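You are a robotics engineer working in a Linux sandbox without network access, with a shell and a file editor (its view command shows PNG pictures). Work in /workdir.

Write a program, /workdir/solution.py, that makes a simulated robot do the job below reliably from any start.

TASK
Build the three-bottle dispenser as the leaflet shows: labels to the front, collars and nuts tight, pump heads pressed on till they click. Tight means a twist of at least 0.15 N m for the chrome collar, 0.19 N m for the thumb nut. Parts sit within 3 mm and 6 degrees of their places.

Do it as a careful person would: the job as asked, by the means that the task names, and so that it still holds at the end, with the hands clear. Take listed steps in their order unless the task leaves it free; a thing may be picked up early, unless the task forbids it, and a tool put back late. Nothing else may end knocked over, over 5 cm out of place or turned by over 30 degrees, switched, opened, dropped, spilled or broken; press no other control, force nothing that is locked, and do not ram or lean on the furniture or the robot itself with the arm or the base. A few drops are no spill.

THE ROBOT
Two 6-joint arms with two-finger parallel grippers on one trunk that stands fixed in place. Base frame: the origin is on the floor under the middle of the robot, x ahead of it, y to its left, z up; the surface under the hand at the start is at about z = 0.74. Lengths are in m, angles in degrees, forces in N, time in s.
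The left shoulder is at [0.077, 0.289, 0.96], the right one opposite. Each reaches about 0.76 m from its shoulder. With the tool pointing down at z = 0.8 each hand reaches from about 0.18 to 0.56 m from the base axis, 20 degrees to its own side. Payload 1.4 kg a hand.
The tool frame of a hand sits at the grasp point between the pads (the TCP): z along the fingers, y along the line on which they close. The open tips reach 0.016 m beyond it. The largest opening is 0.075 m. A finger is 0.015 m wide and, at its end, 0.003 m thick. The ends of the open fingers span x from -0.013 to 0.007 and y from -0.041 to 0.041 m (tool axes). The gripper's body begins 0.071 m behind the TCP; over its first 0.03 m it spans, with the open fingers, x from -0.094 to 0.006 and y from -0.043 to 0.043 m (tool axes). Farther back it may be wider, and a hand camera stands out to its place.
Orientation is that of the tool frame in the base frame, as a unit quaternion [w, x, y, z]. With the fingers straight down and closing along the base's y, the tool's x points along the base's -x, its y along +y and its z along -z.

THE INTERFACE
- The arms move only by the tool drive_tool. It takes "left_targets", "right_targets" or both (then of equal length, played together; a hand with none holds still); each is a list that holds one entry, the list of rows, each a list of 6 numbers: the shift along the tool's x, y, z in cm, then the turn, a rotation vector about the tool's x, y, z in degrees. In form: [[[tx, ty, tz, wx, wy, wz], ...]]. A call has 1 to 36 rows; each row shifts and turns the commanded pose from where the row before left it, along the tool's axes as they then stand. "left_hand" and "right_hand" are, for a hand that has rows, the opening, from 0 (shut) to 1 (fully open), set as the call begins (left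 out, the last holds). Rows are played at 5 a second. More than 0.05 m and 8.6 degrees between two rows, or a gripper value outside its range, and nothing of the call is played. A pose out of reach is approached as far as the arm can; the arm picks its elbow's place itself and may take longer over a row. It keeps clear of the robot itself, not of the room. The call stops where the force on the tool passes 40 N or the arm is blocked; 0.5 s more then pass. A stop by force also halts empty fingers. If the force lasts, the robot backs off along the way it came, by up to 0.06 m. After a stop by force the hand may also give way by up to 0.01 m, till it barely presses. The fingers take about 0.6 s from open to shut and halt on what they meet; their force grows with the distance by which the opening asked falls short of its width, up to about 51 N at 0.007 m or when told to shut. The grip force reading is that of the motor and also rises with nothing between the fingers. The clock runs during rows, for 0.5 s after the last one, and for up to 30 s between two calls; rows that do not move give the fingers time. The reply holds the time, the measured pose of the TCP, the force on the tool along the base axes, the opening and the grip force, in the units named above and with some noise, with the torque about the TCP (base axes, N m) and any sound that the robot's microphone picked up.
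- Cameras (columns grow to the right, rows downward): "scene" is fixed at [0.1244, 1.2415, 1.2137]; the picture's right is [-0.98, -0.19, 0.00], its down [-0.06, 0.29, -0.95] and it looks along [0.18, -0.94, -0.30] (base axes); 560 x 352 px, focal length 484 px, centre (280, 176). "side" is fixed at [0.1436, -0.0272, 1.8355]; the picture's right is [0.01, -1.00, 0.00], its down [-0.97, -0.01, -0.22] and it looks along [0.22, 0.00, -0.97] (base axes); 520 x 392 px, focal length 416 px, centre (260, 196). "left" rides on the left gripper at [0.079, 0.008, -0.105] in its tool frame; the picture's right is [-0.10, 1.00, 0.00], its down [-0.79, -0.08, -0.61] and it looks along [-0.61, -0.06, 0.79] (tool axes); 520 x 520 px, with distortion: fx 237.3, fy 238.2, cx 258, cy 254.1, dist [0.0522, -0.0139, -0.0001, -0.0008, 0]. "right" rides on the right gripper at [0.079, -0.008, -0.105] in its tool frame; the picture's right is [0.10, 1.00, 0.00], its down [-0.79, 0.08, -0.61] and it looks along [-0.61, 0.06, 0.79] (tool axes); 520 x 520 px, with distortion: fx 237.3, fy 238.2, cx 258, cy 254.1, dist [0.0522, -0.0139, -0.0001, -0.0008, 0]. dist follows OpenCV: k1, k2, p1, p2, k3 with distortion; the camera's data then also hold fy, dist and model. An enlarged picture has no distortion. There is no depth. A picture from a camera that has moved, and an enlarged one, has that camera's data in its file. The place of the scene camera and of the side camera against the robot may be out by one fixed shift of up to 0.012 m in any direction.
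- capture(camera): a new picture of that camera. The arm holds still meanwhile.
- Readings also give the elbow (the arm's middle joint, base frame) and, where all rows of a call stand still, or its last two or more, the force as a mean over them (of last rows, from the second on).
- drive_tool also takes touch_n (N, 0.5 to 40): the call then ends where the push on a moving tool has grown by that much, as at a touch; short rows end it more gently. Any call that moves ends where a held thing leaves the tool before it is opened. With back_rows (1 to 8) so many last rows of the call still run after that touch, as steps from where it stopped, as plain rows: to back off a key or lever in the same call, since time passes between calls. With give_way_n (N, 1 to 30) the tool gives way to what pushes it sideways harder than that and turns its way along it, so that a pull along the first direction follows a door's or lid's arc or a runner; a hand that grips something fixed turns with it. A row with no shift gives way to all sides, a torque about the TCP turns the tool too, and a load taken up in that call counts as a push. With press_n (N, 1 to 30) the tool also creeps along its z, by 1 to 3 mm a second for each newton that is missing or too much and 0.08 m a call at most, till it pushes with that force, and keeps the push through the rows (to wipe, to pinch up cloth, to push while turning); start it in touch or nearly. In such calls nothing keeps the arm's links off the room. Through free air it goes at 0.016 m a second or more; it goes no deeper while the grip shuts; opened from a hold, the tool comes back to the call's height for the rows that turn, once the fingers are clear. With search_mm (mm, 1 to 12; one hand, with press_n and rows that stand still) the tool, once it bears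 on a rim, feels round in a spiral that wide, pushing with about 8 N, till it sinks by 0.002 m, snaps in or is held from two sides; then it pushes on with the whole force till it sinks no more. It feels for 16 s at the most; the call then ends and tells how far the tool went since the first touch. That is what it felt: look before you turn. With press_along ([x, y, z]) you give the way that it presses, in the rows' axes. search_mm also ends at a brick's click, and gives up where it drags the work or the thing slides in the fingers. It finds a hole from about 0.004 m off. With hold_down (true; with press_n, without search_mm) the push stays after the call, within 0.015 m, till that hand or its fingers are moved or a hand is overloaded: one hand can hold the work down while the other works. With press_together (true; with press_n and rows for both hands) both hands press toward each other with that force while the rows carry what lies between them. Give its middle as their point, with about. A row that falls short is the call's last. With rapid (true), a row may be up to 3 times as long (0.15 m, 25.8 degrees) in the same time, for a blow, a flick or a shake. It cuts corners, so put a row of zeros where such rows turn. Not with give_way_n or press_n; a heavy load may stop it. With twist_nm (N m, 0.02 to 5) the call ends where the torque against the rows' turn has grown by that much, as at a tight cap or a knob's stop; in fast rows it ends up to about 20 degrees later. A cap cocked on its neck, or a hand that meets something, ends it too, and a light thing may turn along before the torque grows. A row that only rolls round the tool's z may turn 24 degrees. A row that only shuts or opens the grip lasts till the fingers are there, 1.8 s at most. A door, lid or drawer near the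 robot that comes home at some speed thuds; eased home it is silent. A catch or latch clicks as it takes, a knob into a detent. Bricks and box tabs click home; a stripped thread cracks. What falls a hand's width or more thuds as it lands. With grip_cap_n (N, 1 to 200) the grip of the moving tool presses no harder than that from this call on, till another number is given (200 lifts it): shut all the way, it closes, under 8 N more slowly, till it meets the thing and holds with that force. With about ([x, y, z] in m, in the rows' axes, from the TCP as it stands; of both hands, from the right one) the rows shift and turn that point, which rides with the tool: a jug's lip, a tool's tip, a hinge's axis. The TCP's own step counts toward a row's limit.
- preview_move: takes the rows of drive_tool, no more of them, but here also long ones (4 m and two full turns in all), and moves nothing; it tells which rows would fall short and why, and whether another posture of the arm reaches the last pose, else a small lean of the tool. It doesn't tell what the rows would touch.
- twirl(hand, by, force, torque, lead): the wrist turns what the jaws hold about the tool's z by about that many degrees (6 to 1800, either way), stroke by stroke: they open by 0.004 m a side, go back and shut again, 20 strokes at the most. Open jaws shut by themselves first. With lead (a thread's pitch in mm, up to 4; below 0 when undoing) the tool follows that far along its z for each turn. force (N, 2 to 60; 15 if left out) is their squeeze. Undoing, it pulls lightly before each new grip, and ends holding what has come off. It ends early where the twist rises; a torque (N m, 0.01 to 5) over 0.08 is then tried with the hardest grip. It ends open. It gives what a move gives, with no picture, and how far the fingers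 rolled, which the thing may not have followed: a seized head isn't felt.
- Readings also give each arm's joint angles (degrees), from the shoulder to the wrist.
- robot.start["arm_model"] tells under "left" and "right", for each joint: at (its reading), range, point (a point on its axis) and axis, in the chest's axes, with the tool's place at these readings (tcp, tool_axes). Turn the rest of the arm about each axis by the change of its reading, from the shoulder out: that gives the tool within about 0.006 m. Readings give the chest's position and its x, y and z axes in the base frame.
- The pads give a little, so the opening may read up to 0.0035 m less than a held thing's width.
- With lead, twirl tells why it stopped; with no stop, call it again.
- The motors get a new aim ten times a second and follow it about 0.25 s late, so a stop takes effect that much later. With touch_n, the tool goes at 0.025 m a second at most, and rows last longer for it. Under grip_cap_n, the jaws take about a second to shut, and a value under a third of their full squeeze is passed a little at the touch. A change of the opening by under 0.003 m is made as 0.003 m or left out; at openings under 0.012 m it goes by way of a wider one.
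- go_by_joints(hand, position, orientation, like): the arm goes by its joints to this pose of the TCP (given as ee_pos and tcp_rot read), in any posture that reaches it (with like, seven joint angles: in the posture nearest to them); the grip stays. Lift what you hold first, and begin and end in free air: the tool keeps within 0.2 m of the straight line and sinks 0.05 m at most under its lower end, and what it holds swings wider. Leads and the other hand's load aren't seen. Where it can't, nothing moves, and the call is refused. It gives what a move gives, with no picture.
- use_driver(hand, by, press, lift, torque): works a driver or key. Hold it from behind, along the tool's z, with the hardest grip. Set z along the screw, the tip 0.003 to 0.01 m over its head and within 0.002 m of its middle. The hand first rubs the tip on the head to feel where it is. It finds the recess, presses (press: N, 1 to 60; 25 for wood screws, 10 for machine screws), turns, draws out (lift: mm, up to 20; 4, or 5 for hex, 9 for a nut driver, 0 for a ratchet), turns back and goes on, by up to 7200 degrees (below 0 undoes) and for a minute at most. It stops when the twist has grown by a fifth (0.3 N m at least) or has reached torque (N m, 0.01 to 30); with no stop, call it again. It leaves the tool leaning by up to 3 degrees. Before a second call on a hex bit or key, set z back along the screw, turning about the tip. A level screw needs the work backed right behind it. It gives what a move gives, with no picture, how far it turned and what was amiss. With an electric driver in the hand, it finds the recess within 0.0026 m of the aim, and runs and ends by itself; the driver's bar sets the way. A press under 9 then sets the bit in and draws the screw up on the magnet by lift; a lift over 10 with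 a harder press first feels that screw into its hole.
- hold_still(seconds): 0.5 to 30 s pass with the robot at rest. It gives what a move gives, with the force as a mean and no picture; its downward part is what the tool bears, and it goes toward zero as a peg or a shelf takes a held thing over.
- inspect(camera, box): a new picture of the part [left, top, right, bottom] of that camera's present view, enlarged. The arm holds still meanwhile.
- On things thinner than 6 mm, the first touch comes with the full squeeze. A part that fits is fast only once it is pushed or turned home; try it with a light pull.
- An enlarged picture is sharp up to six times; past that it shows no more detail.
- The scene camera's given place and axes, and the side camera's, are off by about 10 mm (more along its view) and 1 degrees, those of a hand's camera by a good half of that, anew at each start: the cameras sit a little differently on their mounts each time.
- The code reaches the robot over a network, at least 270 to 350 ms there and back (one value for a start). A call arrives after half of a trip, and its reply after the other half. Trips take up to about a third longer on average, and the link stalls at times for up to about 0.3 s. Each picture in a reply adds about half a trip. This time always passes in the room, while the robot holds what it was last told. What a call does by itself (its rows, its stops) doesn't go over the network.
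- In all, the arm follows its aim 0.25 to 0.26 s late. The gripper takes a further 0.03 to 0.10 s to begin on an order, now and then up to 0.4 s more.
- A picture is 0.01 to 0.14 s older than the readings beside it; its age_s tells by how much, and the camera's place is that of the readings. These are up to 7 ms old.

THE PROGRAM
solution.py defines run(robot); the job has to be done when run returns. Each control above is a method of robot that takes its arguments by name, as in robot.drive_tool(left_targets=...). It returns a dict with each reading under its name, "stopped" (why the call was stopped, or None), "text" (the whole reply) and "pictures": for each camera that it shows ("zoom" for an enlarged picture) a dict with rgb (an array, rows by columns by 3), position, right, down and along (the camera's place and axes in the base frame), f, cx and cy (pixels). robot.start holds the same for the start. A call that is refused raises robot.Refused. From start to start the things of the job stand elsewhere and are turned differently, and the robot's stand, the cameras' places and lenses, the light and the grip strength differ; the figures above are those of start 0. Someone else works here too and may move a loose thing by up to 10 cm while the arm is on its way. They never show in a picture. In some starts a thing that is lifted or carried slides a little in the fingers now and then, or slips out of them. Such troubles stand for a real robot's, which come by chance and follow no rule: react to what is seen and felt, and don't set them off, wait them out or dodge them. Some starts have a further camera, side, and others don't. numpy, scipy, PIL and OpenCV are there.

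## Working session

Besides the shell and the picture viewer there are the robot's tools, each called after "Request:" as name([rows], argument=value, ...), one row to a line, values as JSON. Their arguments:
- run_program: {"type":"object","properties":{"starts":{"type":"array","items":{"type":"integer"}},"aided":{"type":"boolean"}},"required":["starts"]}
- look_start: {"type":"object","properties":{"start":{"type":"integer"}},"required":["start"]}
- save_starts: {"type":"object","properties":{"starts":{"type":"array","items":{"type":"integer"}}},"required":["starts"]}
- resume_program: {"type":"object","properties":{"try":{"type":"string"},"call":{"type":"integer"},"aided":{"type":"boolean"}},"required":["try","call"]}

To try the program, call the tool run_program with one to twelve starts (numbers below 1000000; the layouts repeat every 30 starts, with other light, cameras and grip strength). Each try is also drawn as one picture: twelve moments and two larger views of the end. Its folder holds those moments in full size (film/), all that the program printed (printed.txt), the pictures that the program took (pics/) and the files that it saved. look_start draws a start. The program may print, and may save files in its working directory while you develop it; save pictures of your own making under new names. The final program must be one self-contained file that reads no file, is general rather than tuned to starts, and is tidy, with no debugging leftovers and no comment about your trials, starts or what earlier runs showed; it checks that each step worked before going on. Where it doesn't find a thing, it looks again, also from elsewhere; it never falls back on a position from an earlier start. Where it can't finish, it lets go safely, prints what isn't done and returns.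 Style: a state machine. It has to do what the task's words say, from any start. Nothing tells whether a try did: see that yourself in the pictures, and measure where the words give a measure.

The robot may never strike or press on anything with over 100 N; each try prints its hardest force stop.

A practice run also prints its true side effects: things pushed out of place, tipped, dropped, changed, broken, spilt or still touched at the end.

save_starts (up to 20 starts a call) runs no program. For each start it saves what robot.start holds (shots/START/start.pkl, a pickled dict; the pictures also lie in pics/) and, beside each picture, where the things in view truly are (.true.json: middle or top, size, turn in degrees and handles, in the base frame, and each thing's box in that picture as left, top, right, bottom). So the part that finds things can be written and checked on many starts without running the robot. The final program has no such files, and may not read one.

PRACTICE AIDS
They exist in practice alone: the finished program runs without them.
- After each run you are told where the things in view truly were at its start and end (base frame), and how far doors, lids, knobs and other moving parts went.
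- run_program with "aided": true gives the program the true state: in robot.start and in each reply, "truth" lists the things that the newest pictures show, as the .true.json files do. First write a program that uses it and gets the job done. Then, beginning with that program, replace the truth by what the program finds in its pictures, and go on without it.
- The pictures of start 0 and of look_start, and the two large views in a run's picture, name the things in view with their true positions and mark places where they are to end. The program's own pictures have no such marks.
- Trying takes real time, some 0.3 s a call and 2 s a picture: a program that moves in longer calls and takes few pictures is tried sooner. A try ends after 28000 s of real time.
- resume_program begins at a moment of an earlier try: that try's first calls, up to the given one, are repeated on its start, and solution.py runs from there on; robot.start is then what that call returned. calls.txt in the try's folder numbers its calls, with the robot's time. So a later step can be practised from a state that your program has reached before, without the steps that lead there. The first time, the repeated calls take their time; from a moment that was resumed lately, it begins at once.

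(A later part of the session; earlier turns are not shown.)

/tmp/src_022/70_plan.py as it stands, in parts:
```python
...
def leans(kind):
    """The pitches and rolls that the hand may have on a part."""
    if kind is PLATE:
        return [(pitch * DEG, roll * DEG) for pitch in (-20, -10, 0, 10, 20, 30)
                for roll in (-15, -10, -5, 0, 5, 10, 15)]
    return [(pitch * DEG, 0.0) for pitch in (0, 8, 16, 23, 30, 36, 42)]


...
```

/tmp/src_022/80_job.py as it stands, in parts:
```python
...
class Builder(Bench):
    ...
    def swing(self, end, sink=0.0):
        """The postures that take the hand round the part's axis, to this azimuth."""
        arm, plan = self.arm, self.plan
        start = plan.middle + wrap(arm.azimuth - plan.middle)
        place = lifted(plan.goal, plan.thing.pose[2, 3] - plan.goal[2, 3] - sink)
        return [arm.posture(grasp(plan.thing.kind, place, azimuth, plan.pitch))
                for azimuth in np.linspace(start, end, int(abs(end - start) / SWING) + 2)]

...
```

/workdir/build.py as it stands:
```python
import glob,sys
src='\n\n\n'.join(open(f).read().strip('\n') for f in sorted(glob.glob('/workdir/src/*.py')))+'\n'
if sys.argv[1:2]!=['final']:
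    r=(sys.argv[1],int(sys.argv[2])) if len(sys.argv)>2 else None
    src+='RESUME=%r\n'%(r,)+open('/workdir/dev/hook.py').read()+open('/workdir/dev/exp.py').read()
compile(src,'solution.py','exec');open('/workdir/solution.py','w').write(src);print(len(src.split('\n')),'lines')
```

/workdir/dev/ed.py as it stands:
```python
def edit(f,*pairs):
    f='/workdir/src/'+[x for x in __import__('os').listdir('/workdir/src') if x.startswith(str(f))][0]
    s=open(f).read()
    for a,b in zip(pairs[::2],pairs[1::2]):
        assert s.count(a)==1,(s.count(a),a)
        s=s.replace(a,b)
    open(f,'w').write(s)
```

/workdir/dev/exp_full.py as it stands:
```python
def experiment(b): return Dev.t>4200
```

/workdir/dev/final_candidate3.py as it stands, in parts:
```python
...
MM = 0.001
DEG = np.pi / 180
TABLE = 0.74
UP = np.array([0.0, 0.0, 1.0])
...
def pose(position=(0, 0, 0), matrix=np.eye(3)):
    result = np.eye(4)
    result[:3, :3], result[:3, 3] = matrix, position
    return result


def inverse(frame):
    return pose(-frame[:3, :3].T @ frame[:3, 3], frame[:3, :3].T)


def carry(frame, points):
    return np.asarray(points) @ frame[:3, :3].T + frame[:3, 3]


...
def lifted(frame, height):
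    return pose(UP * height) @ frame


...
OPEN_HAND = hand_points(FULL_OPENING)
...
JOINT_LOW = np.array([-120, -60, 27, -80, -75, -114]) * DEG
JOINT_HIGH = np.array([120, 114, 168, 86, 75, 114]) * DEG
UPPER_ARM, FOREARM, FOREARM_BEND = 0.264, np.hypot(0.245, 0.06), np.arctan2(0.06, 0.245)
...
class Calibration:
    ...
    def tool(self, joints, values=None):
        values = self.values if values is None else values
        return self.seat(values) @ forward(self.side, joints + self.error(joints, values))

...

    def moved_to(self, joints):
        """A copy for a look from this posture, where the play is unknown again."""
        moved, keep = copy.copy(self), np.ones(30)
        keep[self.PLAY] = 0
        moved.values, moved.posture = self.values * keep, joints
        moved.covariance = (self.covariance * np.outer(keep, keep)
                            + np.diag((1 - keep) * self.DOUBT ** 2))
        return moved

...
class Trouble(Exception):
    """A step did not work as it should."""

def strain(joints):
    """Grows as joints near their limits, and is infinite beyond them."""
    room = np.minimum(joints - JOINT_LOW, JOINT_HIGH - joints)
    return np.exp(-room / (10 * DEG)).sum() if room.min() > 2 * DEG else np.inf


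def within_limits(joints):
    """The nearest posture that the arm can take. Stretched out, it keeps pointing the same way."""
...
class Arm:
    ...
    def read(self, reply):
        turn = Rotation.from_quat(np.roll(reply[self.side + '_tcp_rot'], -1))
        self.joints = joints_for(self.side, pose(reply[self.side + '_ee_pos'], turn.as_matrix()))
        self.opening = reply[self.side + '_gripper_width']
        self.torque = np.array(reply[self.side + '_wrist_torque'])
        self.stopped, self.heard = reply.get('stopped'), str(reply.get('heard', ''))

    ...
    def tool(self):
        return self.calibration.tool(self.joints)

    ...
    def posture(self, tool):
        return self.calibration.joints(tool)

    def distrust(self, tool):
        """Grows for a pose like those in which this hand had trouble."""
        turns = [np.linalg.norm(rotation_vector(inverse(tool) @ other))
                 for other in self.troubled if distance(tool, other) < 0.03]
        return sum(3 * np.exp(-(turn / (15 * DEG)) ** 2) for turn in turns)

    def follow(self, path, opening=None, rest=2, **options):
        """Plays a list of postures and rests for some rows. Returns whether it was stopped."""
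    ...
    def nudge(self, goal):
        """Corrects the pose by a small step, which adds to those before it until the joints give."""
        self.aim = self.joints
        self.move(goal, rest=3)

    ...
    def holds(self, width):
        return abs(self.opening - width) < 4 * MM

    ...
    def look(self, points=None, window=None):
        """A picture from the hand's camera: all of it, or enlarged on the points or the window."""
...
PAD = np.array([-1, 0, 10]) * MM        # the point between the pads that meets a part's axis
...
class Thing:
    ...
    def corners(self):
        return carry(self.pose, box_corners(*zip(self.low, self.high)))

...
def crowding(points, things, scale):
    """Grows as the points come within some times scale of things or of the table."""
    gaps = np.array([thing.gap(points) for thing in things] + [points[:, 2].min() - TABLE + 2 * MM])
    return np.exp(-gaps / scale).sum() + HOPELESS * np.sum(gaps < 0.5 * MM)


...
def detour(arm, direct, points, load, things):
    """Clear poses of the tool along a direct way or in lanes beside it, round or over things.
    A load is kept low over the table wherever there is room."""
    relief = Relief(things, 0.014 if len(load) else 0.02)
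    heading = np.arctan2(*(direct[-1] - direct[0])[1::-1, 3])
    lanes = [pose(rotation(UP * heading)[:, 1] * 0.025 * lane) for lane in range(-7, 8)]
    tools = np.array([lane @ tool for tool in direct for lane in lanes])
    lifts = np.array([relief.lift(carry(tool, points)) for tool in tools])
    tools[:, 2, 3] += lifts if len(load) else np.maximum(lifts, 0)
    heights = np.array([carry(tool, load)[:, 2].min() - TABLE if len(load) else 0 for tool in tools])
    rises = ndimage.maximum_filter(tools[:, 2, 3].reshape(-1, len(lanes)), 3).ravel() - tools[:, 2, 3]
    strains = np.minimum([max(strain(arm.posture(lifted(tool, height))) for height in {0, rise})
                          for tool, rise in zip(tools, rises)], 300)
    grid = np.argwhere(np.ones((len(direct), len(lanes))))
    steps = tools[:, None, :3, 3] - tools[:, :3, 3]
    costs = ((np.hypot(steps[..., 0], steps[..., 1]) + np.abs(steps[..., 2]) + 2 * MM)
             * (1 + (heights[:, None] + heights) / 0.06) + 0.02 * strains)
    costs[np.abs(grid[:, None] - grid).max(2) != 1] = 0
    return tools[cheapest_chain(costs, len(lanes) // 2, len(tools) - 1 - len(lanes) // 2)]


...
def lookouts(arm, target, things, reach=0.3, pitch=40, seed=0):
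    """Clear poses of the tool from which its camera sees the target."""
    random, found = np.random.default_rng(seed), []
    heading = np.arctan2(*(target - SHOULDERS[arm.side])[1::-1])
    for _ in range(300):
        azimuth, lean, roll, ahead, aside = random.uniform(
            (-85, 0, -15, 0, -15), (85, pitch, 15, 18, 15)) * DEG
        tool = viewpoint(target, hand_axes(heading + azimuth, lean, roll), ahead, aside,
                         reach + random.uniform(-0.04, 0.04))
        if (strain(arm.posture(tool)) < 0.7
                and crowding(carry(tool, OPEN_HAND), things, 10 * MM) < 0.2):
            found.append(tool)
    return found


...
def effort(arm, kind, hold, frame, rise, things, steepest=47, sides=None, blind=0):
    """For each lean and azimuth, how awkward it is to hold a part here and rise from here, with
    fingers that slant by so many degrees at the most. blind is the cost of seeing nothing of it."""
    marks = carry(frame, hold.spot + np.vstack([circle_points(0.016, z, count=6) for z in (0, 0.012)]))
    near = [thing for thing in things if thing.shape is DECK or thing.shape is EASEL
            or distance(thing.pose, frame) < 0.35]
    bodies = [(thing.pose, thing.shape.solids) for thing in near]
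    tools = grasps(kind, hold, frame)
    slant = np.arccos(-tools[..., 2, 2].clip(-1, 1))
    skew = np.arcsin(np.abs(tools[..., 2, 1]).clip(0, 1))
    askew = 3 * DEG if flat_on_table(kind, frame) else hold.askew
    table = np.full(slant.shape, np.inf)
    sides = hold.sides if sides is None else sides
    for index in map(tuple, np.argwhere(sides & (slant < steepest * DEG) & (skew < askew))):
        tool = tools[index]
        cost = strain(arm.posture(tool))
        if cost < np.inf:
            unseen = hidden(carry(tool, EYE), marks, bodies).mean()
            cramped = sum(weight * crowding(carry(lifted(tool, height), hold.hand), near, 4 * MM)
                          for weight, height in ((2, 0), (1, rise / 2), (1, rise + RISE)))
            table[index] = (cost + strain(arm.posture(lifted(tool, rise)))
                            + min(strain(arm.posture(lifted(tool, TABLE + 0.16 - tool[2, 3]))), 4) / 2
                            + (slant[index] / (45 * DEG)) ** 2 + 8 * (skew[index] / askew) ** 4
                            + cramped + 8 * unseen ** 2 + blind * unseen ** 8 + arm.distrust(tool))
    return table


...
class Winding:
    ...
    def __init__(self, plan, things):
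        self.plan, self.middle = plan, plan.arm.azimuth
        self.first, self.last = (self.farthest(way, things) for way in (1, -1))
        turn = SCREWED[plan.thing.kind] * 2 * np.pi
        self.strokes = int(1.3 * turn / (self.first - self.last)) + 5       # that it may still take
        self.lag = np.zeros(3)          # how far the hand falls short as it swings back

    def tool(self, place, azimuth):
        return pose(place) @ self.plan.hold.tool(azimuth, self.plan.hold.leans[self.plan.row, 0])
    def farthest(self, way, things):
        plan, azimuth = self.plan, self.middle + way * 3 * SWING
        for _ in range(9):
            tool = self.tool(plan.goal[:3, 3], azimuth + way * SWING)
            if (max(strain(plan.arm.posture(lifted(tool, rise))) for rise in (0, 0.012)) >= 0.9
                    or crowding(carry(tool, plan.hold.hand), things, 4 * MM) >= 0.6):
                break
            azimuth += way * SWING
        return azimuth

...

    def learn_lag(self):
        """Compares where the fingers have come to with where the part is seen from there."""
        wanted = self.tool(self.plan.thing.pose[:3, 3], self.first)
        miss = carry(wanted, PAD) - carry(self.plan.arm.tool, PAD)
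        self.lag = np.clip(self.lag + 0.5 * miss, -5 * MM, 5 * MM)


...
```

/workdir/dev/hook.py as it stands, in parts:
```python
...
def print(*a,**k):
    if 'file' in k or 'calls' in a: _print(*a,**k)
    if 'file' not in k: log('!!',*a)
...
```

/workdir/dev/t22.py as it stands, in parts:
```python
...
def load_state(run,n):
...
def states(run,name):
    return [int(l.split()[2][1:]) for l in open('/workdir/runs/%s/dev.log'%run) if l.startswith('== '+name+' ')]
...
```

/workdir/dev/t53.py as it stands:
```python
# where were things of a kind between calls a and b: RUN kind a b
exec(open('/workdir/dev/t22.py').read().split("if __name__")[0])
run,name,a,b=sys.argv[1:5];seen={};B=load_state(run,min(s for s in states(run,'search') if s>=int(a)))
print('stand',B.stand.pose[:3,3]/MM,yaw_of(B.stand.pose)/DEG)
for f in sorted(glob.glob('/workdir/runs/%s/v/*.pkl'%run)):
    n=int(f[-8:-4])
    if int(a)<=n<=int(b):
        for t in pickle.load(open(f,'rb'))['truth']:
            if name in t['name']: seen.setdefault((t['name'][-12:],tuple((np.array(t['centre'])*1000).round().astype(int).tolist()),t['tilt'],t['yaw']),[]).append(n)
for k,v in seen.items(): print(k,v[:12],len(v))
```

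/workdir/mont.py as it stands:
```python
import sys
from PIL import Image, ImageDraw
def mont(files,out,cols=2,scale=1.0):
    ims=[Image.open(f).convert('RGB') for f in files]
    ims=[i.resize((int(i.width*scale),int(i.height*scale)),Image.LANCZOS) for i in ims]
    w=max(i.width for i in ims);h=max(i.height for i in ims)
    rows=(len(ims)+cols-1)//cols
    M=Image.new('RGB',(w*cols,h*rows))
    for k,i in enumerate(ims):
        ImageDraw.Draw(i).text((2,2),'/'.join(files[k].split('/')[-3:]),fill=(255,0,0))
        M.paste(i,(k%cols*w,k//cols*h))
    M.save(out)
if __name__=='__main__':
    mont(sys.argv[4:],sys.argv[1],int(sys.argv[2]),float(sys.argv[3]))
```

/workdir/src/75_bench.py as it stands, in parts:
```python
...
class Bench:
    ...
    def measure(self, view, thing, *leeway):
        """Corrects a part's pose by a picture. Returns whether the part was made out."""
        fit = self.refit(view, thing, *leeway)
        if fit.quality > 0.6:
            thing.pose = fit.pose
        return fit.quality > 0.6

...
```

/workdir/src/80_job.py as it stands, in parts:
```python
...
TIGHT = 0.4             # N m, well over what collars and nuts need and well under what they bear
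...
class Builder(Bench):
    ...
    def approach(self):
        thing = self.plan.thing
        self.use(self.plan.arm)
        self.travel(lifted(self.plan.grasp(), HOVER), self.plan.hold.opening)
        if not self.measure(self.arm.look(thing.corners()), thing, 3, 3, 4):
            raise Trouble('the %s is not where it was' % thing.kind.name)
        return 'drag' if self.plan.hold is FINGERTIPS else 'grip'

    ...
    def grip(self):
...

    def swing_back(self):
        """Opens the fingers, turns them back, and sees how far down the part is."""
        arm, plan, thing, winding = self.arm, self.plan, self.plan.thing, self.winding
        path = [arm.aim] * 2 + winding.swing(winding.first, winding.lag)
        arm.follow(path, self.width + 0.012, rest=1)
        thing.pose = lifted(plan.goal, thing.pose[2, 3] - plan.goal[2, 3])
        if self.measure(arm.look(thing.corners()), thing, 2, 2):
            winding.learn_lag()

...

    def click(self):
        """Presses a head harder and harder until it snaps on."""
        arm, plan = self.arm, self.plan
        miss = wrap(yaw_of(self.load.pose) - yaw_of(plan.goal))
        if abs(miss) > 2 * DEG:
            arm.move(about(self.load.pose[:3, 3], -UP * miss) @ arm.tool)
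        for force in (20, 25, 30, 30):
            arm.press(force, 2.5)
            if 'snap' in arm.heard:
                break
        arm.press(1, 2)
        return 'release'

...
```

```bash
cd /workdir && sed -n 1412,1427p runs/033_start68/dev.log | cut -c1-190; echo; sed -n 866,881p runs/033_start71/dev.log | cut -c1-190; echo; sed -n 803,809p runs/033_start61/dev.log | cut -c1-190; sed -n 20,110p src/60_world.py
```

```text
 #760 1976s r n3 [0.1 0.3 0. ]  F [-0.2  1.4  9.1] T [0.07, -0.26, 0.08] w23.1 f53   
 #761 1977s r n3 [0.1 0.3 0. ]  F [0.2 1.7 9.1] T [0.07, -0.22, 0.2] w23.1 f53   
 #762 1979s r n3 [0.1 0.3 0. ]  F [-0.5  2.   8.9] T [0.01, -0.26, 0.26] w23.1 f53   
 #763 1980s r n3 [0.1 0.3 0. ]  F [-1.7  0.7  3.8] T [0.08, -0.11, 0.3] w23.1 f52   
 #764 1984s r n13 [-4.5  1.9 -4.3] open=0.504 F [-3.1 -0.9  0.2] T [-0.01, 0.02, -0.01] w38.2 f0   
  v765 nut q0.91 n74 sh1.00 d [ 0.9 -2.6 -0.2  0.   0.   0. ] at [   0.8 -118.6   95.6] tilt0.0 yaw62.5 vs truth [ 2.8 -6.3 -0.4] yaw 0 (tilt 0)
== screw @765 1984s real2996 nut -116
 #766 1988s r n21 [9.2 7.9 4.7] grip=32 twist=0.2 open=0 F [-2.1 -0.7  0.4] T [0.03, 0.09, -0.34] w23.4 f28 in row 10: the torque grew by the amount asked  
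 #767 1991s r n8 [-10.    2.2  -3.1] open=0.504 F [-2.6 -1.  -0.1] T [0.01, 0.0, -0.03] w37.4 f0   
  v768 nut q0.91 n74 sh1.00 d [ 0.4 -2.1 -0.1  0.   0.   0. ] at [   0.3 -118.1   95.6] tilt0.0 yaw62.5 vs truth [ 2.3 -5.8 -0.4] yaw 0 (tilt 0)
== tighten @768 1991s real3009 nut -116
 #769 1994s r n5 [0. 0. 0.] grip=200 open=0 F [-2.1  1.3  0.8] T [0.03, 0.08, -0.01] w0.0 f36   
 #770 1996s r n3 [7.6 0.1 2.7]  F [-0.8  5.4  7.4] T [0.03, 0.01, 0.06] w0.0 f36   
 #771 1997s r n3 [0.1 0.3 0. ]  F [-0.9  4.8  8.3] T [-0.01, 0.02, 0.05] w0.0 f37   
 #772 1998s r n3 [0.1 0.3 0. ]  F [-0.3  5.   8.3] T [0.01, 0.02, 0.01] w0.0 f37   
 #773 2000s r n3 [0.1 0.3 0. ]  F [-0.1  4.3  6.8] T [0.01, 0.05, 0.01] w0.0 f36   

 #660 1600s r n3 [-0.2  0.4  0. ]  F [ 4.4 -0.   2.3] T [0.01, 0.22, 0.06] w23.2 f52   
 #661 1602s r n3 [-0.2  0.4  0. ]  F [ 2.2 -0.1  1.6] T [0.05, -0.12, 0.05] w23.2 f53   
 #662 1603s r n3 [-0.2  0.4  0. ]  F [ 4.3 -0.4  2. ] T [0.07, 0.28, 0.05] w23.2 f53   
 #663 1605s r n3 [-0.2  0.4  0. ]  F [ 4.4 -0.4  1.6] T [0.08, 0.34, 0.04] w23.2 f52   
 #664 1606s r n3 [-0.2  0.4  0. ]  F [ 2.7 -1.1 -0.4] T [0.17, -0.03, 0.08] w23.2 f53   
 #665 1610s r n13 [ 7.2 -7.7  2.1] open=0.504 F [-3.7 -1.5 -0.4] T [0.02, 0.0, -0.02] w38.0 f0   
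  v666 nut q0.93 n74 sh1.00 d [ 0.4 -2.4 -0.1  0.   0.   0. ] at [   0.4 -118.4   95.7] tilt0.0 yaw76.1 vs truth [-4.7 -2.  -1.3] yaw 0 (tilt 0)
== screw @666 1610s real2496 nut -116
 #667 1620s r n28 [-10.8   8.6   1.1] grip=32 twist=0.2 open=0 F [2.  1.3 2.1] T [0.12, -0.1, -0.07] w23.6 f31 in row 28: the torque grew by the amount asked  
 #668 1627s r n27 [ 2.8 -8.5 -0.6] open=0.504 F [-3.5  5.2  4.5] T [0.09, -0.02, -0.51] w37.6 f0   
  v669 nut q0.41 n30 sh0.91 d [ 1.2 -1.  -0.9  0.   0.   0. ] at [   1.2 -117.    94.8] tilt0.0 yaw76.1 vs truth [ 6.1 -0.7 -1.2] yaw 0 (tilt 0)
== tighten @669 1627s real2558 nut -116
 #670 1629s r n5 [0. 0. 0.] grip=200 open=0 F [-5.7  3.8  3.4] T [0.08, 0.05, -0.03] w0.0 f36   
 #671 1631s r n3 [-5.5 -2.5 -2.7]  F [-5.3  3.  -0.3] T [0.07, 0.08, -0.01] w0.0 f37   
 #672 1632s r n3 [-0.2  0.3  0. ]  F [-1.2  5.4  4.5] T [0.01, 0.04, 0.03] w0.0 f36   
 #673 1634s r n3 [-0.2  0.3  0. ]  F [-1.2  4.6  3. ] T [0.03, 0.07, 0.01] w0.0 f36   

 #607 1437s l n18 [ -0.8 -10.2  -1.5] open=0.504 F [-3.2  1.1  1.4] T [0.01, -0.03, -0.01] w38.3 f0   
  v608 nut q0.96 n78 sh0.94 d [ 0.3 -1.  -0.4  0.   0.   0. ] at [  0.3 115.   95.7] tilt0.0 yaw30.1 vs truth [ -3.1 -12.6  -0.3] yaw 0 (tilt 0)
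== tighten @608 1437s real2165 nut 116
 #609 1439s l n5 [0. 0. 0.] grip=200 open=0 F [-0.8  1.4 -0.1] T [-0.16, -0.05, -0.02] w24.8 f57   
 #610 1441s l n3 [-0.6 -0.8  1.4]  F [-1.7  1.3  0.7] T [-0.29, -0.03, 0.04] w24.8 f57   
 #611 1442s l n3 [-0.1  0.3 -0.1]  F [0.2 0.9 6. ] T [-0.25, -0.04, 0.09] w24.8 f58   
 #612 1444s l n3 [-0.1  0.3 -0.1]  F [0.3 0.5 4.3] T [-0.21, 0.11, 0.03] w24.8 f57   
    def __init__(self, width, floor, sides=(0,), give=180, off=(0, 0), pitches=PITCHES, rolls=(0,),
                 askew=18, spare=14):
        self.width, self.opening = width * MM, (width + spare) * MM
        self.spot, self.askew = np.r_[off, floor] * MM, askew * DEG
        self.sides = np.abs(wrap(AZIMUTHS[:, None] - np.array(sides) * DEG)).min(1) < (give + 1) * DEG
        self.leans = np.array(list(itertools.product(pitches, rolls))) * DEG
        self.tools = np.array([[self.tool(azimuth, *lean) for azimuth in AZIMUTHS]
                               for lean in self.leans])
        self.hand = hand_points(self.opening)

    def snug(self):
        """The same hold with the fingers opened less, for a cramped place."""
        hold = copy.copy(self)
        hold.opening = self.width + 0.007
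        hold.hand = hand_points(hold.opening)
        return hold

    def tool(self, azimuth, pitch, roll=0.0):
        """The tool's pose in the part's frame."""
        axes = hand_axes(azimuth, pitch, roll)
        height = (6 * abs(np.cos(pitch)) + 7 * abs(np.sin(pitch))) * MM
        return pose(self.spot + UP * height - axes @ PAD, axes)


class Kind:
    """How a kind of part is found and handled, in millimetres and degrees.

    tone: the test of its colour; yaws: the turns in which it looks different; holds: the usual
    one, then others for a part that fell over; falls: how it may come to lie (see resting);
    foot: its height over the table as it is laid out; draw: how far it is lifted to come free;
    seat: its height on the stand; slack: how much higher it rests before it is screwed or pressed
    home; drop: how far over its seat it is clear of everything.
    """

    def __init__(self, name, shape, tone, yaws, holds, falls, draw, seat, drop, slack=0, foot=0):
        self.name, self.shape, self.tone, self.yaws = name, shape, tone, yaws
        self.holds, self.hold, self.falls, self.keyed = holds, holds[0], falls, len(yaws) > 1
        self.draw, self.seat, self.drop, self.slack, self.foot = np.array(
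            [draw, seat, drop, slack, foot]) * MM
        self.points = np.vstack([solid.surface(9 * MM) for solid in shape.solids])
        self.middle = (self.points.min(0) + self.points.max(0)) / 2
        body = max(shape.solids, key=lambda solid: np.ptp(solid.corners, axis=0).prod())
        self.flip = about(body.corners.mean(0), [np.pi * (not foot), 0, 0])     # to its look-alike
        shown = self.points[self.points[:, 2] >= 0.7 * self.points[:, 2].max()]
        self.skin = 0.8 * shown + 0.2 * shown.mean(0)

    def resting(self, tip, spin=0):
        """Its pose on a level place when it is spun about its axis, then tipped about y."""
        turn = rotation([0, tip * DEG, 0]) @ rotation(UP * spin * DEG)
        return pose(-np.r_[turn[:2] @ self.middle, (self.points @ turn[2]).min()], turn)


def vivid(saturation, value):
    return saturation > 0.3 and value > 0.35


def pale(saturation, value):
    return saturation < 0.6 and value > 0.35


def white(saturation, value):
    return saturation < 0.25 and value > 0.5


def dark(saturation, value):
    return saturation < 0.5 and value < 0.45


SQUARE = (0, 90, 180, 270)
SLIGHT = range(-20, 31, 10)
BOTTLE = Kind('bottle', bottle_shape(), vivid, range(0, 90, 8),
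              [Hold(23.8, 87.5), Hold(44, 55, SQUARE, 0), Hold(44, 20, SQUARE, 0)], [(90, 0)],
              draw=20, seat=6, drop=18)
PUMP = Kind('pump', pump_shape(), white, [0],
            [Hold(14, 72.5), Hold(12, 50), Hold(8, 85), Hold(5.3, 27), Hold(5.3, 5)],
            [(82, 0), (104, 0)], draw=80, seat=36, drop=68, foot=6)
COLLAR = Kind('collar', collar_shape(), pale, [0], [Hold(31.6, 2.5)], [(90, 0), (180, 0)],
              draw=16, seat=95.2, drop=38.5, slack=5.8)
PLATE = Kind('plate', plate_shape(), pale, range(-90, 90, 3),
             [Hold(50, -4, (90, 270), 0, (0, 0), SLIGHT, (-11, -9, -7, -4, 0, 4, 7, 9, 11), 12)]
             + [Hold(26, -5, (0, 180), 0, (0, y), SLIGHT, askew=12) for y in (-31, 31)],
             [(0, 0)], draw=20, seat=92, drop=42, foot=12)
NUT = Kind('nut', nut_shape(), vivid, [0], [Hold(25.8, 4)], [(90, 0), (180, 0)],
           draw=16, seat=96, drop=15, slack=7.3)
HEAD = Kind('head', head_shape(), dark, range(0, 360, 10),
            [Hold(26, 8, (0, 180), 30), Hold(44.9, 5, (90, 270), 15, (-9.5, 0))],
            [(90, 107), (90, -107), (180, 0)], draw=16, seat=124, drop=14, slack=7)
KINDS = (BOTTLE, PUMP, COLLAR, PLATE, NUT, HEAD)
SCREWED = {COLLAR: 3.2, NUT: 6.1}       # with the turns that they take

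# For a part that fell into a cramped place: tighter holds, and shut fingers set on top of it.
```

```bash
cd /workdir && python3 mont.py /tmp/m.png 4 0.7 runs/033_start71/v/0666.jpg runs/033_start71/v/0669.jpg runs/033_start71/v/0686.jpg runs/033_start61/v/0625.jpg runs/033_start68/v/0765.jpg runs/033_start68/v/0768.jpg runs/033_start68/v/0785.jpg runs/033_start61/v/0608.jpg; python3 dev/t53.py 033_start71 stand 640 690 | cut -c1-150 | tail -12
cat > dev/t66.py <<'E'
exec(open('/workdir/dev/t22.py').read().split("if __name__")[0])
np.set_printoptions(precision=1)
for run in sys.argv[1:]:
    ns=sorted([(n,'s') for n in states(run,'screw')]+[(n,'T') for n in states(run,'tighten')]);last=None;print(run,end='')
    for n,k in ns:
        b=load_state(run,n);w=b.winding
        if b.state not in('screw','tighten'): continue
        if last!=str(b.job)+str(b.job.tries): last=str(b.job)+str(b.job.tries);print('\n ',b.job,b.arm.side[0],'p%.0f'%(w.plan.hold.leans[w.plan.row,0]/DEG),'%.0f..%.0f'%(w.first/DEG,w.last/DEG),end=': ');continue
        m=carry(inverse(b.arm.tool),carry(w.tool(b.plan.thing.pose[:3,3],w.first),PAD))-PAD
        print('%s%.0f,%.0f,%.0f'%(k if k=='T' else '',*(m/MM+0.001)),end=' ')
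    print()
E
python3 dev/t66.py 033_start61 033_start68 033_start71 033_start75 | sed 's/-0,/0,/g; s/-0 /0 /g'
```

```text
stand [458.33  50.57 740.  ] -1.4152638786822973
('penser stand', (471, 51, 795), 0, -90.0) [640, 643, 646, 649, 666] 5
('penser stand', (465, 51, 795), 0, -92.0) [669, 686] 2
033_start61
  collar at 62 mm l p23 64..-104: 0,1,-1 0,0,1 1,1,1 0,1,0 0,0,0 -1,0,0 T0,1,-1 
  collar at 0 mm r p36 85..-11: 1,1,-2 1,0,-1 1,0,1 1,1,0 2,1,0 1,0,0 0,-1,1 1,0,-1 T0,1,1 0,-2,0 T0,-1,0 0,-1,0 T0,-2,-3 
  collar at -62 mm r p36 100..-36: 2,2,-1 1,0,0 1,0,0 1,-1,1 1,0,0 0,0,-1 T0,-1,-1 0,0,-1 T0,0,-1 
  nut at 116 mm l p23 2..-110: T3,-1,0 1,0,0 1,0,-1 0,0,0 -1,0,0 -1,-1,-1 0,0,0 0,1,0 -1,0,-1 0,0,1 1,0,0 0,0,0 -1,0,-1 -3,0,-2 0,1,1 0,0,1 1,0,0 T-1,0,1 0,0,-1 T-1,0,0 0,0,-1 
  nut at 116 mm l p16 78..-18: T0,1,1 
  nut at -116 mm r p23 102..-2: 5,2,-2 1,2,-1 1,-1,-1 2,0,-1 1,1,-2 1,0,0 1,-1,-1 1,0,-1 2,0,-1 0,0,-5 4,1,2 3,0,0 3,-1,-1 4,1,-1 3,0,-2 4,0,-2 5,0,-2 4,1,-2 T5,1,-3 5,1,-2 T5,1,-3 6,1,-3 T6,1,-3 
033_start68
  collar at 62 mm r p36 95..-1: -1,1,-1 -2,0,-1 -2,0,0 -1,0,0 -1,1,-1 0,0,1 -1,0,1 -1,0,0 T1,0,0 -1,-1,0 T-1,0,0 0,0,0 T11,3,1 
  collar at 0 mm r p30 103..-17: 1,1,-1 -1,0,0 0,0,-2 0,0,-1 0,0,0 1,0,0 1,0,-1 T-1,-1,1 -1,0,-1 T0,-1,0 
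  collar at -62 mm r p36 112..-40: -2,0,-3 0,0,0 0,2,0 0,1,0 0,0,0 0,0,1 T0,-1,0 -1,0,-1 T4,-1,0 
  nut at 116 mm l p23 6..-114: 5,2,0 1,1,0 0,1,0 0,0,0 0,1,0 1,1,0 0,0,-1 0,0,0 0,0,-1 0,0,-1 -1,1,0 0,1,0 0,0,0 -1,0,0 0,0,0 0,1,-1 0,1,-1 T-1,0,-1 0,0,0 T0,0,0 
  nut at -116 mm r p16 127..-1: 2,3,1 0,1,0 0,1,0 -1,0,0 -2,-1,0 -1,0,-1 -1,0,-1 -1,0,0 -1,-1,0 -1,0,-1 -1,0,-1 -2,0,0 -1,1,-1 -1,-1,-1 T-1,-1,0 -2,0,0 T-1,0,0 -2,-1,0 T9,0,3 5,0,1 
  nut at -116 mm r p16 20..-68: T-1,-4,-4 
033_start71
  collar at 62 mm r p36 94..-2: -2,3,-4 0,2,-2 0,0,-1 0,0,0 -1,0,0 -1,0,0 1,0,0 T0,0,0 -1,-1,0 T0,-1,0 0,-1,1 T-1,0,1 0,0,0 T3,-3,3 
  collar at 0 mm r p30 110..-26: 0,3,-6 1,2,-2 0,2,-1 0,0,-2 -1,2,0 0,0,0 T0,0,0 0,-1,-1 T0,-1,-1 
  collar at -62 mm r p36 118..-26: 5,2,-2 3,1,0 2,1,-1 2,0,1 0,0,0 1,0,1 T1,0,0 0,0,-1 T1,1,-3 
  nut at 116 mm l p30 11..-109: 3,2,1 2,1,0 0,1,-1 1,1,0 1,0,0 -1,1,0 -1,0,0 0,0,-1 -1,0,0 0,0,0 1,0,0 0,0,0 -1,-1,-1 -1,0,0 -1,-1,-1 1,0,0 0,0,1 T0,1,0 -1,-1,0 T2,-2,0 
  nut at -116 mm r p16 133..-51: 5,6,0 1,3,0 1,3,0 3,2,0 3,2,-1 4,3,0 5,4,-1 5,3,-2 6,5,0 7,6,-2 T7,6,-1 8,6,-2 T19,3,-8 2,-2,-3 
  nut at -116 mm r p16 15..-73: T0,-4,-4 
033_start75
  collar at 62 mm r p30 90..-22: 2,3,0 -5,-2,-6 3,3,1 0,1,1 -1,0,1 -1,1,1 -4,-3,-3 3,1,2 T1,1,1 0,0,1 T5,1,1 
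  collar at 0 mm r p30 99..-45: 3,2,-2 1,1,-2 1,0,-2 1,-1,1 0,0,0 0,-1,0 T1,0,0 -1,1,-3 T1,-1,-1 
  collar at -62 mm r p23 106..-54: 0,0,-3 0,0,0 0,0,1 0,-1,-1 0,-1,1 1,0,1 T0,0,1 0,0,0 T1,-1,1 
  nut at 116 mm r p36 82..-6: 2,2,-3 1,1,-1 0,1,0 0,1,1 0,-1,0 0,0,1 0,1,2 1,0,0 0,-1,0 0,0,0 0,0,1 -1,0,1 0,-1,0 0,0,1 -1,0,0 1,0,0 1,0,2 1,0,1 0,-1,0 1,0,1 0,0,1 T0,0,1 0,-1,-1 T1,1,0 -1,1,0 T1,-2,-3 
  nut at -116 mm r p16 115..-5: 2,4,1 0,1,0 0,1,0 0,0,0 0,1,1 1,1,0 0,-1,1 0,0,0 0,0,0 -1,0,-1 0,0,0 0,0,1 0,0,0 0,0,1 0,1,0 0,0,0 0,0,0 0,1,1 T1,0,0 
```

View /tmp/m.png

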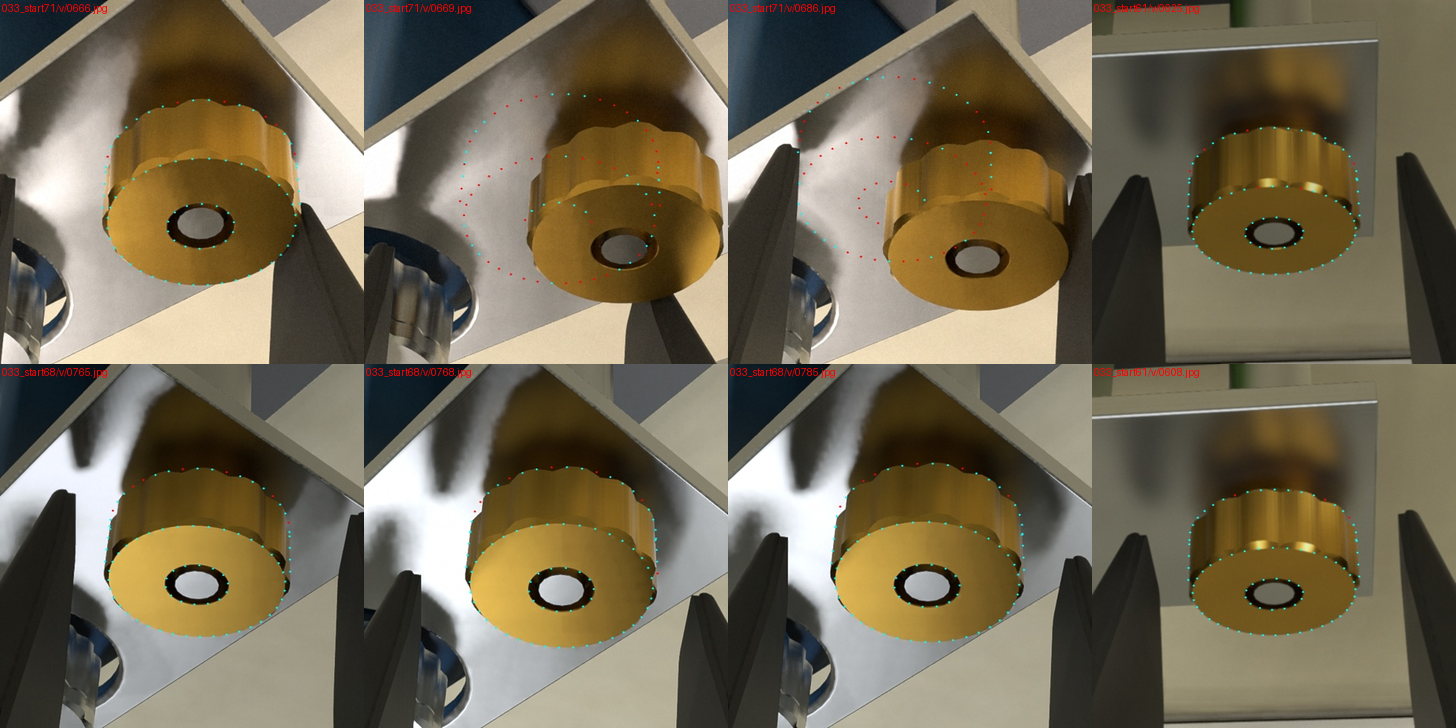

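```bash
cd /workdir && sed -n 664,669p runs/033_start71/calls.txt | cut -c1-300; n=$(grep -n "== unhand.*nut -116" runs/033_start71/dev.log | head -1 | cut -d: -f1); sed -n "$((n-4)),$((n+48))p" runs/033_start71/dev.log | grep -v "^==" | cut -c1-170 | sed 's/grip=32 twist=0.2//; s/tilt0.0.*vs truth/vs/'
```

```text
664 1606.2 s drive_tool
665 1609.8 s drive_tool
666 1610.2 s inspect
667 1620.2 s drive_tool
668 1626.6 s drive_tool
669 1627.0 s inspect
  v614 nut q0.97 n57 sh0.73 d [ 0.  0. -0. -0. -0.  0.] at [   0.4 -116.2  113.6] tilt0.1 yaw75.8 vs truth [-5.7  0.1 -0.4] yaw 0 (tilt 0)
 #615 1431s r n13 [0. 0. 0.] press=4 F [-0.6 -0.6  2.8] T [0.01, -0.01, 0.04] w24.7 f53   
  v616 nut q0.93 n55 sh0.73 d [-0.1 -0.1  0.1  0.   0.1 -0.1] at [   0.4 -116.4  103.3] tilt0.1 yaw75.7 vs truth [-4.7 -0.1  0.3] yaw 0 (tilt 0)
 #617 1437s r n18 [-3.1  6.   2.6]  open=0 F [-1.9 -3.2 -0.9] T [-0.13, 0.23, 0.03] w24.7 f33   
 #618 1443s r n27 [  4.3 -12.5  -3. ] open=0.504 F [-3.1 -0.3 -0.4] T [0.01, -0.01, -0.03] w37.6 f0   
  v619 nut q0.95 n76 sh1.00 d [ 0.6 -2.9 -1.2  0.   0.   0. ] at [   0.6 -119.   102.1] vs [-4.5 -2.6 -0.9] yaw 0 (tilt 0)
 #620 1451s r n28 [-5.5 11.8  4.7]  open=0 F [2.1 0.1 7.6] T [-0.09, 0.13, 0.06] w24.7 f31   
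 #621 1457s r n27 [  1.9 -15.1  -1.4] open=0.504 F [-3.  -1.5  0.5] T [0.0, 0.01, -0.01] w37.6 f0   
  v622 nut q0.94 n76 sh1.00 d [ 0.1 -1.7 -0.5  0.   0.   0. ] at [   0.  -117.7  101.6] vs [-5.  -1.4 -0.4] yaw 0 (tilt 0)
 #623 1465s r n28 [-8.5  9.   3.7]  open=0 F [-2.5 -2.7  0. ] T [0.04, 0.03, 0.03] w24.3 f30   
 #624 1471s r n27 [  1.3 -16.3  -1.1] open=0.504 F [-0.8  0.4 -0.1] T [-0.01, -0.03, -0.01] w38.4 f0   
  v625 nut q0.95 n77 sh1.00 d [ 0.1 -2.1 -0.6  0.   0.   0. ] at [   0.  -118.1  101. ] vs [-5.  -1.7 -1. ] yaw 0 (tilt 0)
 #626 1479s r n28 [-9.1  7.7  3.8]  open=0 F [-2.  -3.3 -1. ] T [-0.01, 0.2, 0.02] w23.2 f29   
 #627 1485s r n27 [  1.8 -16.9  -0.8] open=0.504 F [-1.2 -0.4  0.8] T [-0.03, -0.03, 0.0] w38.4 f0   
  v628 nut q0.95 n77 sh1.00 d [ 0.4 -2.7 -0.6  0.   0.   0. ] at [   0.3 -118.7  100.4] vs [-4.7 -2.4 -0.6] yaw 0 (tilt 0)
 #629 1493s r n28 [-8.8  7.2  3.3]  open=0 F [-1.7 -4.3  0.5] T [-0.06, 0.12, 0.03] w23.2 f30   
 #630 1499s r n27 [  1.9 -16.8  -0.4] open=0.504 F [0.3 0.3 0.8] T [0.0, -0.03, 0.0] w38.0 f0   
  v631 nut q0.94 n76 sh1.00 d [ 0.2 -2.3 -0.5  0.   0.   0. ] at [   0.2 -118.3   99.9] vs [-4.9 -2.  -1.1] yaw 0 (tilt 0)
 #632 1507s r n28 [-9.   7.2  2.8]  open=0 F [-0.9 -4.6  0.8] T [0.05, 0.05, 0.04] w23.2 f28   
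 #633 1513s r n27 [  1.7 -16.7  -0.5] open=0.504 F [-1.2  0.1  0. ] T [-0.02, -0.02, 0.01] w38.0 f0   
  v634 nut q0.94 n76 sh1.00 d [ 0.1 -2.4 -0.6  0.   0.   0. ] at [   0.1 -118.4   99.3] vs [-5.  -2.1 -0.7] yaw 0 (tilt 0)
 #635 1521s r n28 [-9.   7.4  3.1]  open=0 F [-1.2 -4.2 -0.1] T [-0.09, 0.15, 0.07] w23.2 f30   
 #636 1528s r n27 [  1.8 -16.6   0. ] open=0.504 F [-1.7 -0.3 -0.3] T [0.04, -0.04, -0.03] w38.0 f0   
  v637 nut q0.93 n75 sh1.00 d [ 0.3 -2.4 -0.7  0.   0.   0. ] at [   0.2 -118.4   98.6] vs [-4.8 -2.1 -0.4] yaw 0 (tilt 0)
 #638 1535s r n28 [-9.2  7.4  2.7]  open=0 F [-1.  -3.5 -1.3] T [-0.09, 0.1, 0.03] w23.2 f30   
 #639 1541s r n27 [  1.8 -16.6   0.4] open=0.504 F [-1.3 -0.6  0.3] T [0.01, -0.01, -0.01] w38.0 f0   
  v640 nut q0.94 n76 sh1.00 d [ 0.5 -2.6 -0.3  0.   0.   0. ] at [   0.5 -118.6   98.4] vs [-4.6 -2.3 -0.6] yaw 0 (tilt 0)
 #641 1549s r n28 [-9.5  7.5  2. ]  open=0 F [ 3.5 -2.3  0.5] T [-0.06, 0.15, 0.04] w23.2 f30   
 #642 1555s r n27 [  1.3 -16.    0.1] open=0.504 F [-0.3 -0.7 -0.8] T [-0.01, 0.02, -0.02] w38.4 f0   
  v643 nut q0.91 n73 sh1.00 d [ 0.3 -2.5 -1.1  0.   0.   0. ] at [   0.2 -118.5   97.3] vs [-4.8 -2.2 -0.7] yaw 0 (tilt 0)
 #644 1563s r n28 [-9.6  8.1  3.3]  open=0 F [-1.7 -6.1 -0.4] T [0.05, -0.16, 0.05] w23.2 f29   
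 #645 1570s r n27 [  1.4 -15.8   1. ] open=0.504 F [0.4 0.3 1.1] T [0.02, -0.02, -0.01] w38.0 f0   
  v646 nut q0.91 n72 sh0.99 d [ 0.4 -2.7 -0.3  0.   0.   0. ] at [   0.3 -118.7   97. ] vs [-4.7 -2.4  0. ] yaw 0 (tilt 0)
 #647 1577s r n28 [-10.2   8.2   1.7]  open=0 F [ 0.4 -5.9 -3.5] T [-0.06, 0.05, 0.02] w23.2 f30   
 #648 1584s r n27 [  1.4 -15.7   1.1] open=0.504 F [-0.9 -0.5 -1.1] T [0.0, -0.02, 0.02] w38.0 f0   
  v649 nut q0.86 n69 sh1.00 d [-0.  -2.  -1.2  0.   0.   0. ] at [  -0.1 -118.    95.8] vs [-5.1 -1.7 -1.2] yaw 0 (tilt 0)
 #650 1586s r n5 [0. 0. 0.] grip=200 open=0 F [0.5 0.2 4.4] T [0.16, -0.16, -0.05] w23.2 f53   
 #651 1588s r n3 [-4.3 -3.1 -0.9]  F [-3.5 -2.8 -1.6] T [0.25, -0.19, 0.04] w23.2 f53   
 #652 1589s r n3 [-0.2  0.3  0. ]  F [ 1.  -0.2  3.6] T [0.18, -0.19, 0.04] w23.2 f53   
```

```bash
cd /workdir && cat dev/ed.py && cat > /tmp/e.py <<'E'
exec(open('/workdir/dev/ed.py').read())
edit(40,'''    def moved_to(self, joints):''','''    def overreach(self, joints):
        """How far the hand may be from where it is reckoned to be because the elbow is too
        straight. The more the wrist's reading is off, the sooner this sets in."""
        return max(FOREARM_BEND + 11 * self.values[self.OFFSET][3] - joints[2], 0) * 0.6 * MM / DEG

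    def moved_to(self, joints):''')
edit(50,'''def strain(joints):
    """Grows as joints near their limits, and is infinite beyond them."""
    room = np.minimum(joints - JOINT_LOW, JOINT_HIGH - joints)
    return np.exp(-room / (10 * DEG)).sum() if room.min() > 2 * DEG else np.inf


''','','''    def distrust(self, tool):''','''    def strain(self, tool):
        """Grows as the arm overreaches or its joints near their limits; is infinite beyond them."""
        joints = self.posture(tool)
        room = np.minimum(joints - JOINT_LOW, JOINT_HIGH - joints)
        if room.min() < 2 * DEG:
            return np.inf
        return np.exp(-room / (10 * DEG)).sum() + self.calibration.overreach(joints) / (5 * MM)

    def distrust(self, tool):''')
edit(60,'max(strain(arm.posture(lifted(tool, height))) for','max(arm.strain(lifted(tool, height)) for','''        if (strain(arm.posture(tool)) < 0.7
                and crowding(carry(tool, OPEN_HAND), things, 10 * MM) < 0.2):''','''        if arm.strain(tool) < 0.7 and crowding(carry(tool, OPEN_HAND), things, 10 * MM) < 0.2:''')
edit(70,'cost = strain(arm.posture(tool))','cost = arm.strain(tool)','strain(arm.posture(lifted(tool, rise)))\n','arm.strain(lifted(tool, rise))\n',
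'strain(arm.posture(lifted(tool, TABLE + 0.16 - tool[2, 3])))','arm.strain(lifted(tool, TABLE + 0.16 - tool[2, 3]))',
'strain(plan.arm.posture(lifted(tool, rise)))','plan.arm.strain(lifted(tool, rise))',
'''        self.lag = np.zeros(3)          # how far the hand falls short as it swings back
''','''        self.lag = np.zeros(3)          # how far the hand falls short as it swings back
        self.stiff = False              # whether the twist rose in the last stroke
''',
'''    def learn_lag(self):
        """Compares where the fingers have come to with where the part is seen from there."""
        wanted = self.tool(self.plan.thing.pose[:3, 3], self.first)
        miss = carry(wanted, PAD) - carry(self.plan.arm.tool, PAD)
        self.lag = np.clip(self.lag + 0.5 * miss, -5 * MM, 5 * MM)''','''    def centre_fingers(self):
        """Compares where the fingers have swung back to with where the part is. A small miss is
        allowed for in the next swing; a large one is put right at once."""
        arm, wanted = self.plan.arm, self.tool(self.plan.thing.pose[:3, 3], self.first)

        def miss():
            return carry(wanted, PAD) - carry(arm.tool, PAD)

        self.lag = np.clip(self.lag + 0.5 * miss(), -3 * MM, 3 * MM)
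        for _ in range(3):
            if np.linalg.norm(miss()) > 3 * MM:
                arm.nudge(pose(miss()) @ arm.tool)
                arm.aim = self.swing(self.first, self.lag)[-1]''')
s=open('/workdir/src/80_job.py').read()
a=s.index('    def swing_back(self):');b=s.index('    def click(self):')
s=s[:a]+'''    def check_grip(self):
        if not self.arm.holds(self.width):
            raise Trouble('the fingers came off the %s' % self.job.kind.name)

    def screw(self):
        """One stroke, which ends early when the twist rises."""
        arm, winding = self.arm, self.winding
        path = [arm.aim] * 4 + winding.swing(winding.last, -1.5 * MM * UP)
        stopped = arm.follow(path, 0, rest=0, grip_cap_n=32, twist_nm=TIGHT / 2)
        self.check_grip()
        winding.stiff = stopped or arm.torque[2] > TIGHT / 2
        return 'swing_back'

    def swing_back(self):
        """Opens the fingers, turns them back, and sees how far down the part is."""
        arm, plan, thing, winding = self.arm, self.plan, self.plan.thing, self.winding
        winding.strokes -= 1
        if winding.strokes < 0:
            raise Trouble('the %s does not get tight' % thing.kind.name)
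        path = [arm.aim] * 2 + winding.swing(winding.first, winding.lag)
        arm.follow(path, self.width + 0.012, rest=1)
        thing.pose = lifted(plan.goal, thing.pose[2, 3] - plan.goal[2, 3])
        self.measure(arm.look(thing.corners()), thing, 2, 2)
        winding.centre_fingers()
        down = thing.pose[2, 3] < plan.goal[2, 3] + 0.4 * MM
        return 'tighten' if winding.stiff or down else 'screw'

    def tighten(self):
        """Turns on by small steps with the hardest grip, reading the twist at rest after each."""
        arm, winding = self.arm, self.winding
        friction = abs(arm.torque[2])
        arm.grip(0)
        self.check_grip()
        for azimuth in np.arange(winding.first, winding.last, -5 * DEG)[1:20]:
            arm.follow(winding.swing(azimuth)[-1:])
            self.check_grip()
            if arm.torque[2] - friction > TIGHT:
                return 'release'
        winding.stiff = arm.torque[2] - friction > TIGHT / 3
        return 'swing_back'

'''+s[b:]
s=s.replace('''        if not self.measure(self.arm.look(thing.corners()), thing, 3, 3, 4):
''','''        leeway = max(3, self.arm.calibration.overreach(self.arm.joints) / 2 / MM)
        if not self.measure(self.arm.look(thing.corners()), thing, leeway, 3, 4):
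''')
open('/workdir/src/80_job.py','w').write(s)
edit(70,'(self.first - self.last)) + 5 ','(self.first - self.last)) + 7 ')
E
python3 /tmp/e.py; grep -n "strain" src/*; cp dev/exp_full.py dev/exp.py; python3 build.py; cat dev/sum3.py
```

```text
def edit(f,*pairs):
    f='/workdir/src/'+[x for x in __import__('os').listdir('/workdir/src') if x.startswith(str(f))][0]
    s=open(f).read()
    for a,b in zip(pairs[::2],pairs[1::2]):
        assert s.count(a)==1,(s.count(a),a)
        s=s.replace(a,b)
    open(f,'w').write(s)
src/50_arm.py:48:    def strain(self, tool):
src/60_world.py:249:    strains = np.minimum([max(arm.strain(lifted(tool, height)) for height in {0, rise})
src/60_world.py:254:             * (1 + (heights[:, None] + heights) / 0.06) + 0.02 * strains)
src/60_world.py:284:        if arm.strain(tool) < 0.7 and crowding(carry(tool, OPEN_HAND), things, 10 * MM) < 0.2:
src/70_plan.py:29:        cost = arm.strain(tool)
src/70_plan.py:34:            table[index] = (cost + arm.strain(lifted(tool, rise))
src/70_plan.py:35:                            + min(arm.strain(lifted(tool, TABLE + 0.16 - tool[2, 3])), 4) / 2
src/70_plan.py:250:            if (max(plan.arm.strain(lifted(tool, rise)) for rise in (0, 0.012)) >= 0.9
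2395 lines
import sys,re
for run in sys.argv[1:]:
    L=open('/workdir/runs/%s/dev.log'%run).read().split('\n');st='';out=[];T=[];snaps=[]
    for l in L:
        if l.startswith('== '):
            st=l.split()[1];at=l.split()[2]
            if st=='tighten':T.append([l.split()[5][0]])
            if st=='click':snaps.append('')
        elif l.startswith('!!') and 'calls' not in l: out.append(at+l[2:110])
        elif l.startswith(' #') and st=='tighten': T[-1].append('%.0f'%(100*float(re.search(r'T \[(.*?)\]',l)[1].split(',')[2])))
        elif l.startswith(' #') and st=='click': snaps[-1]+='S' if 'snap' in l else '.'
        if 'heard' in l and st!='click': out.append(at+' '+st+' '+re.search(r"'heard': ([^,}]*)",l)[1])
    print(run,'; '.join(out));print('   ',' | '.join(' '.join(t) for t in T),snaps)
```

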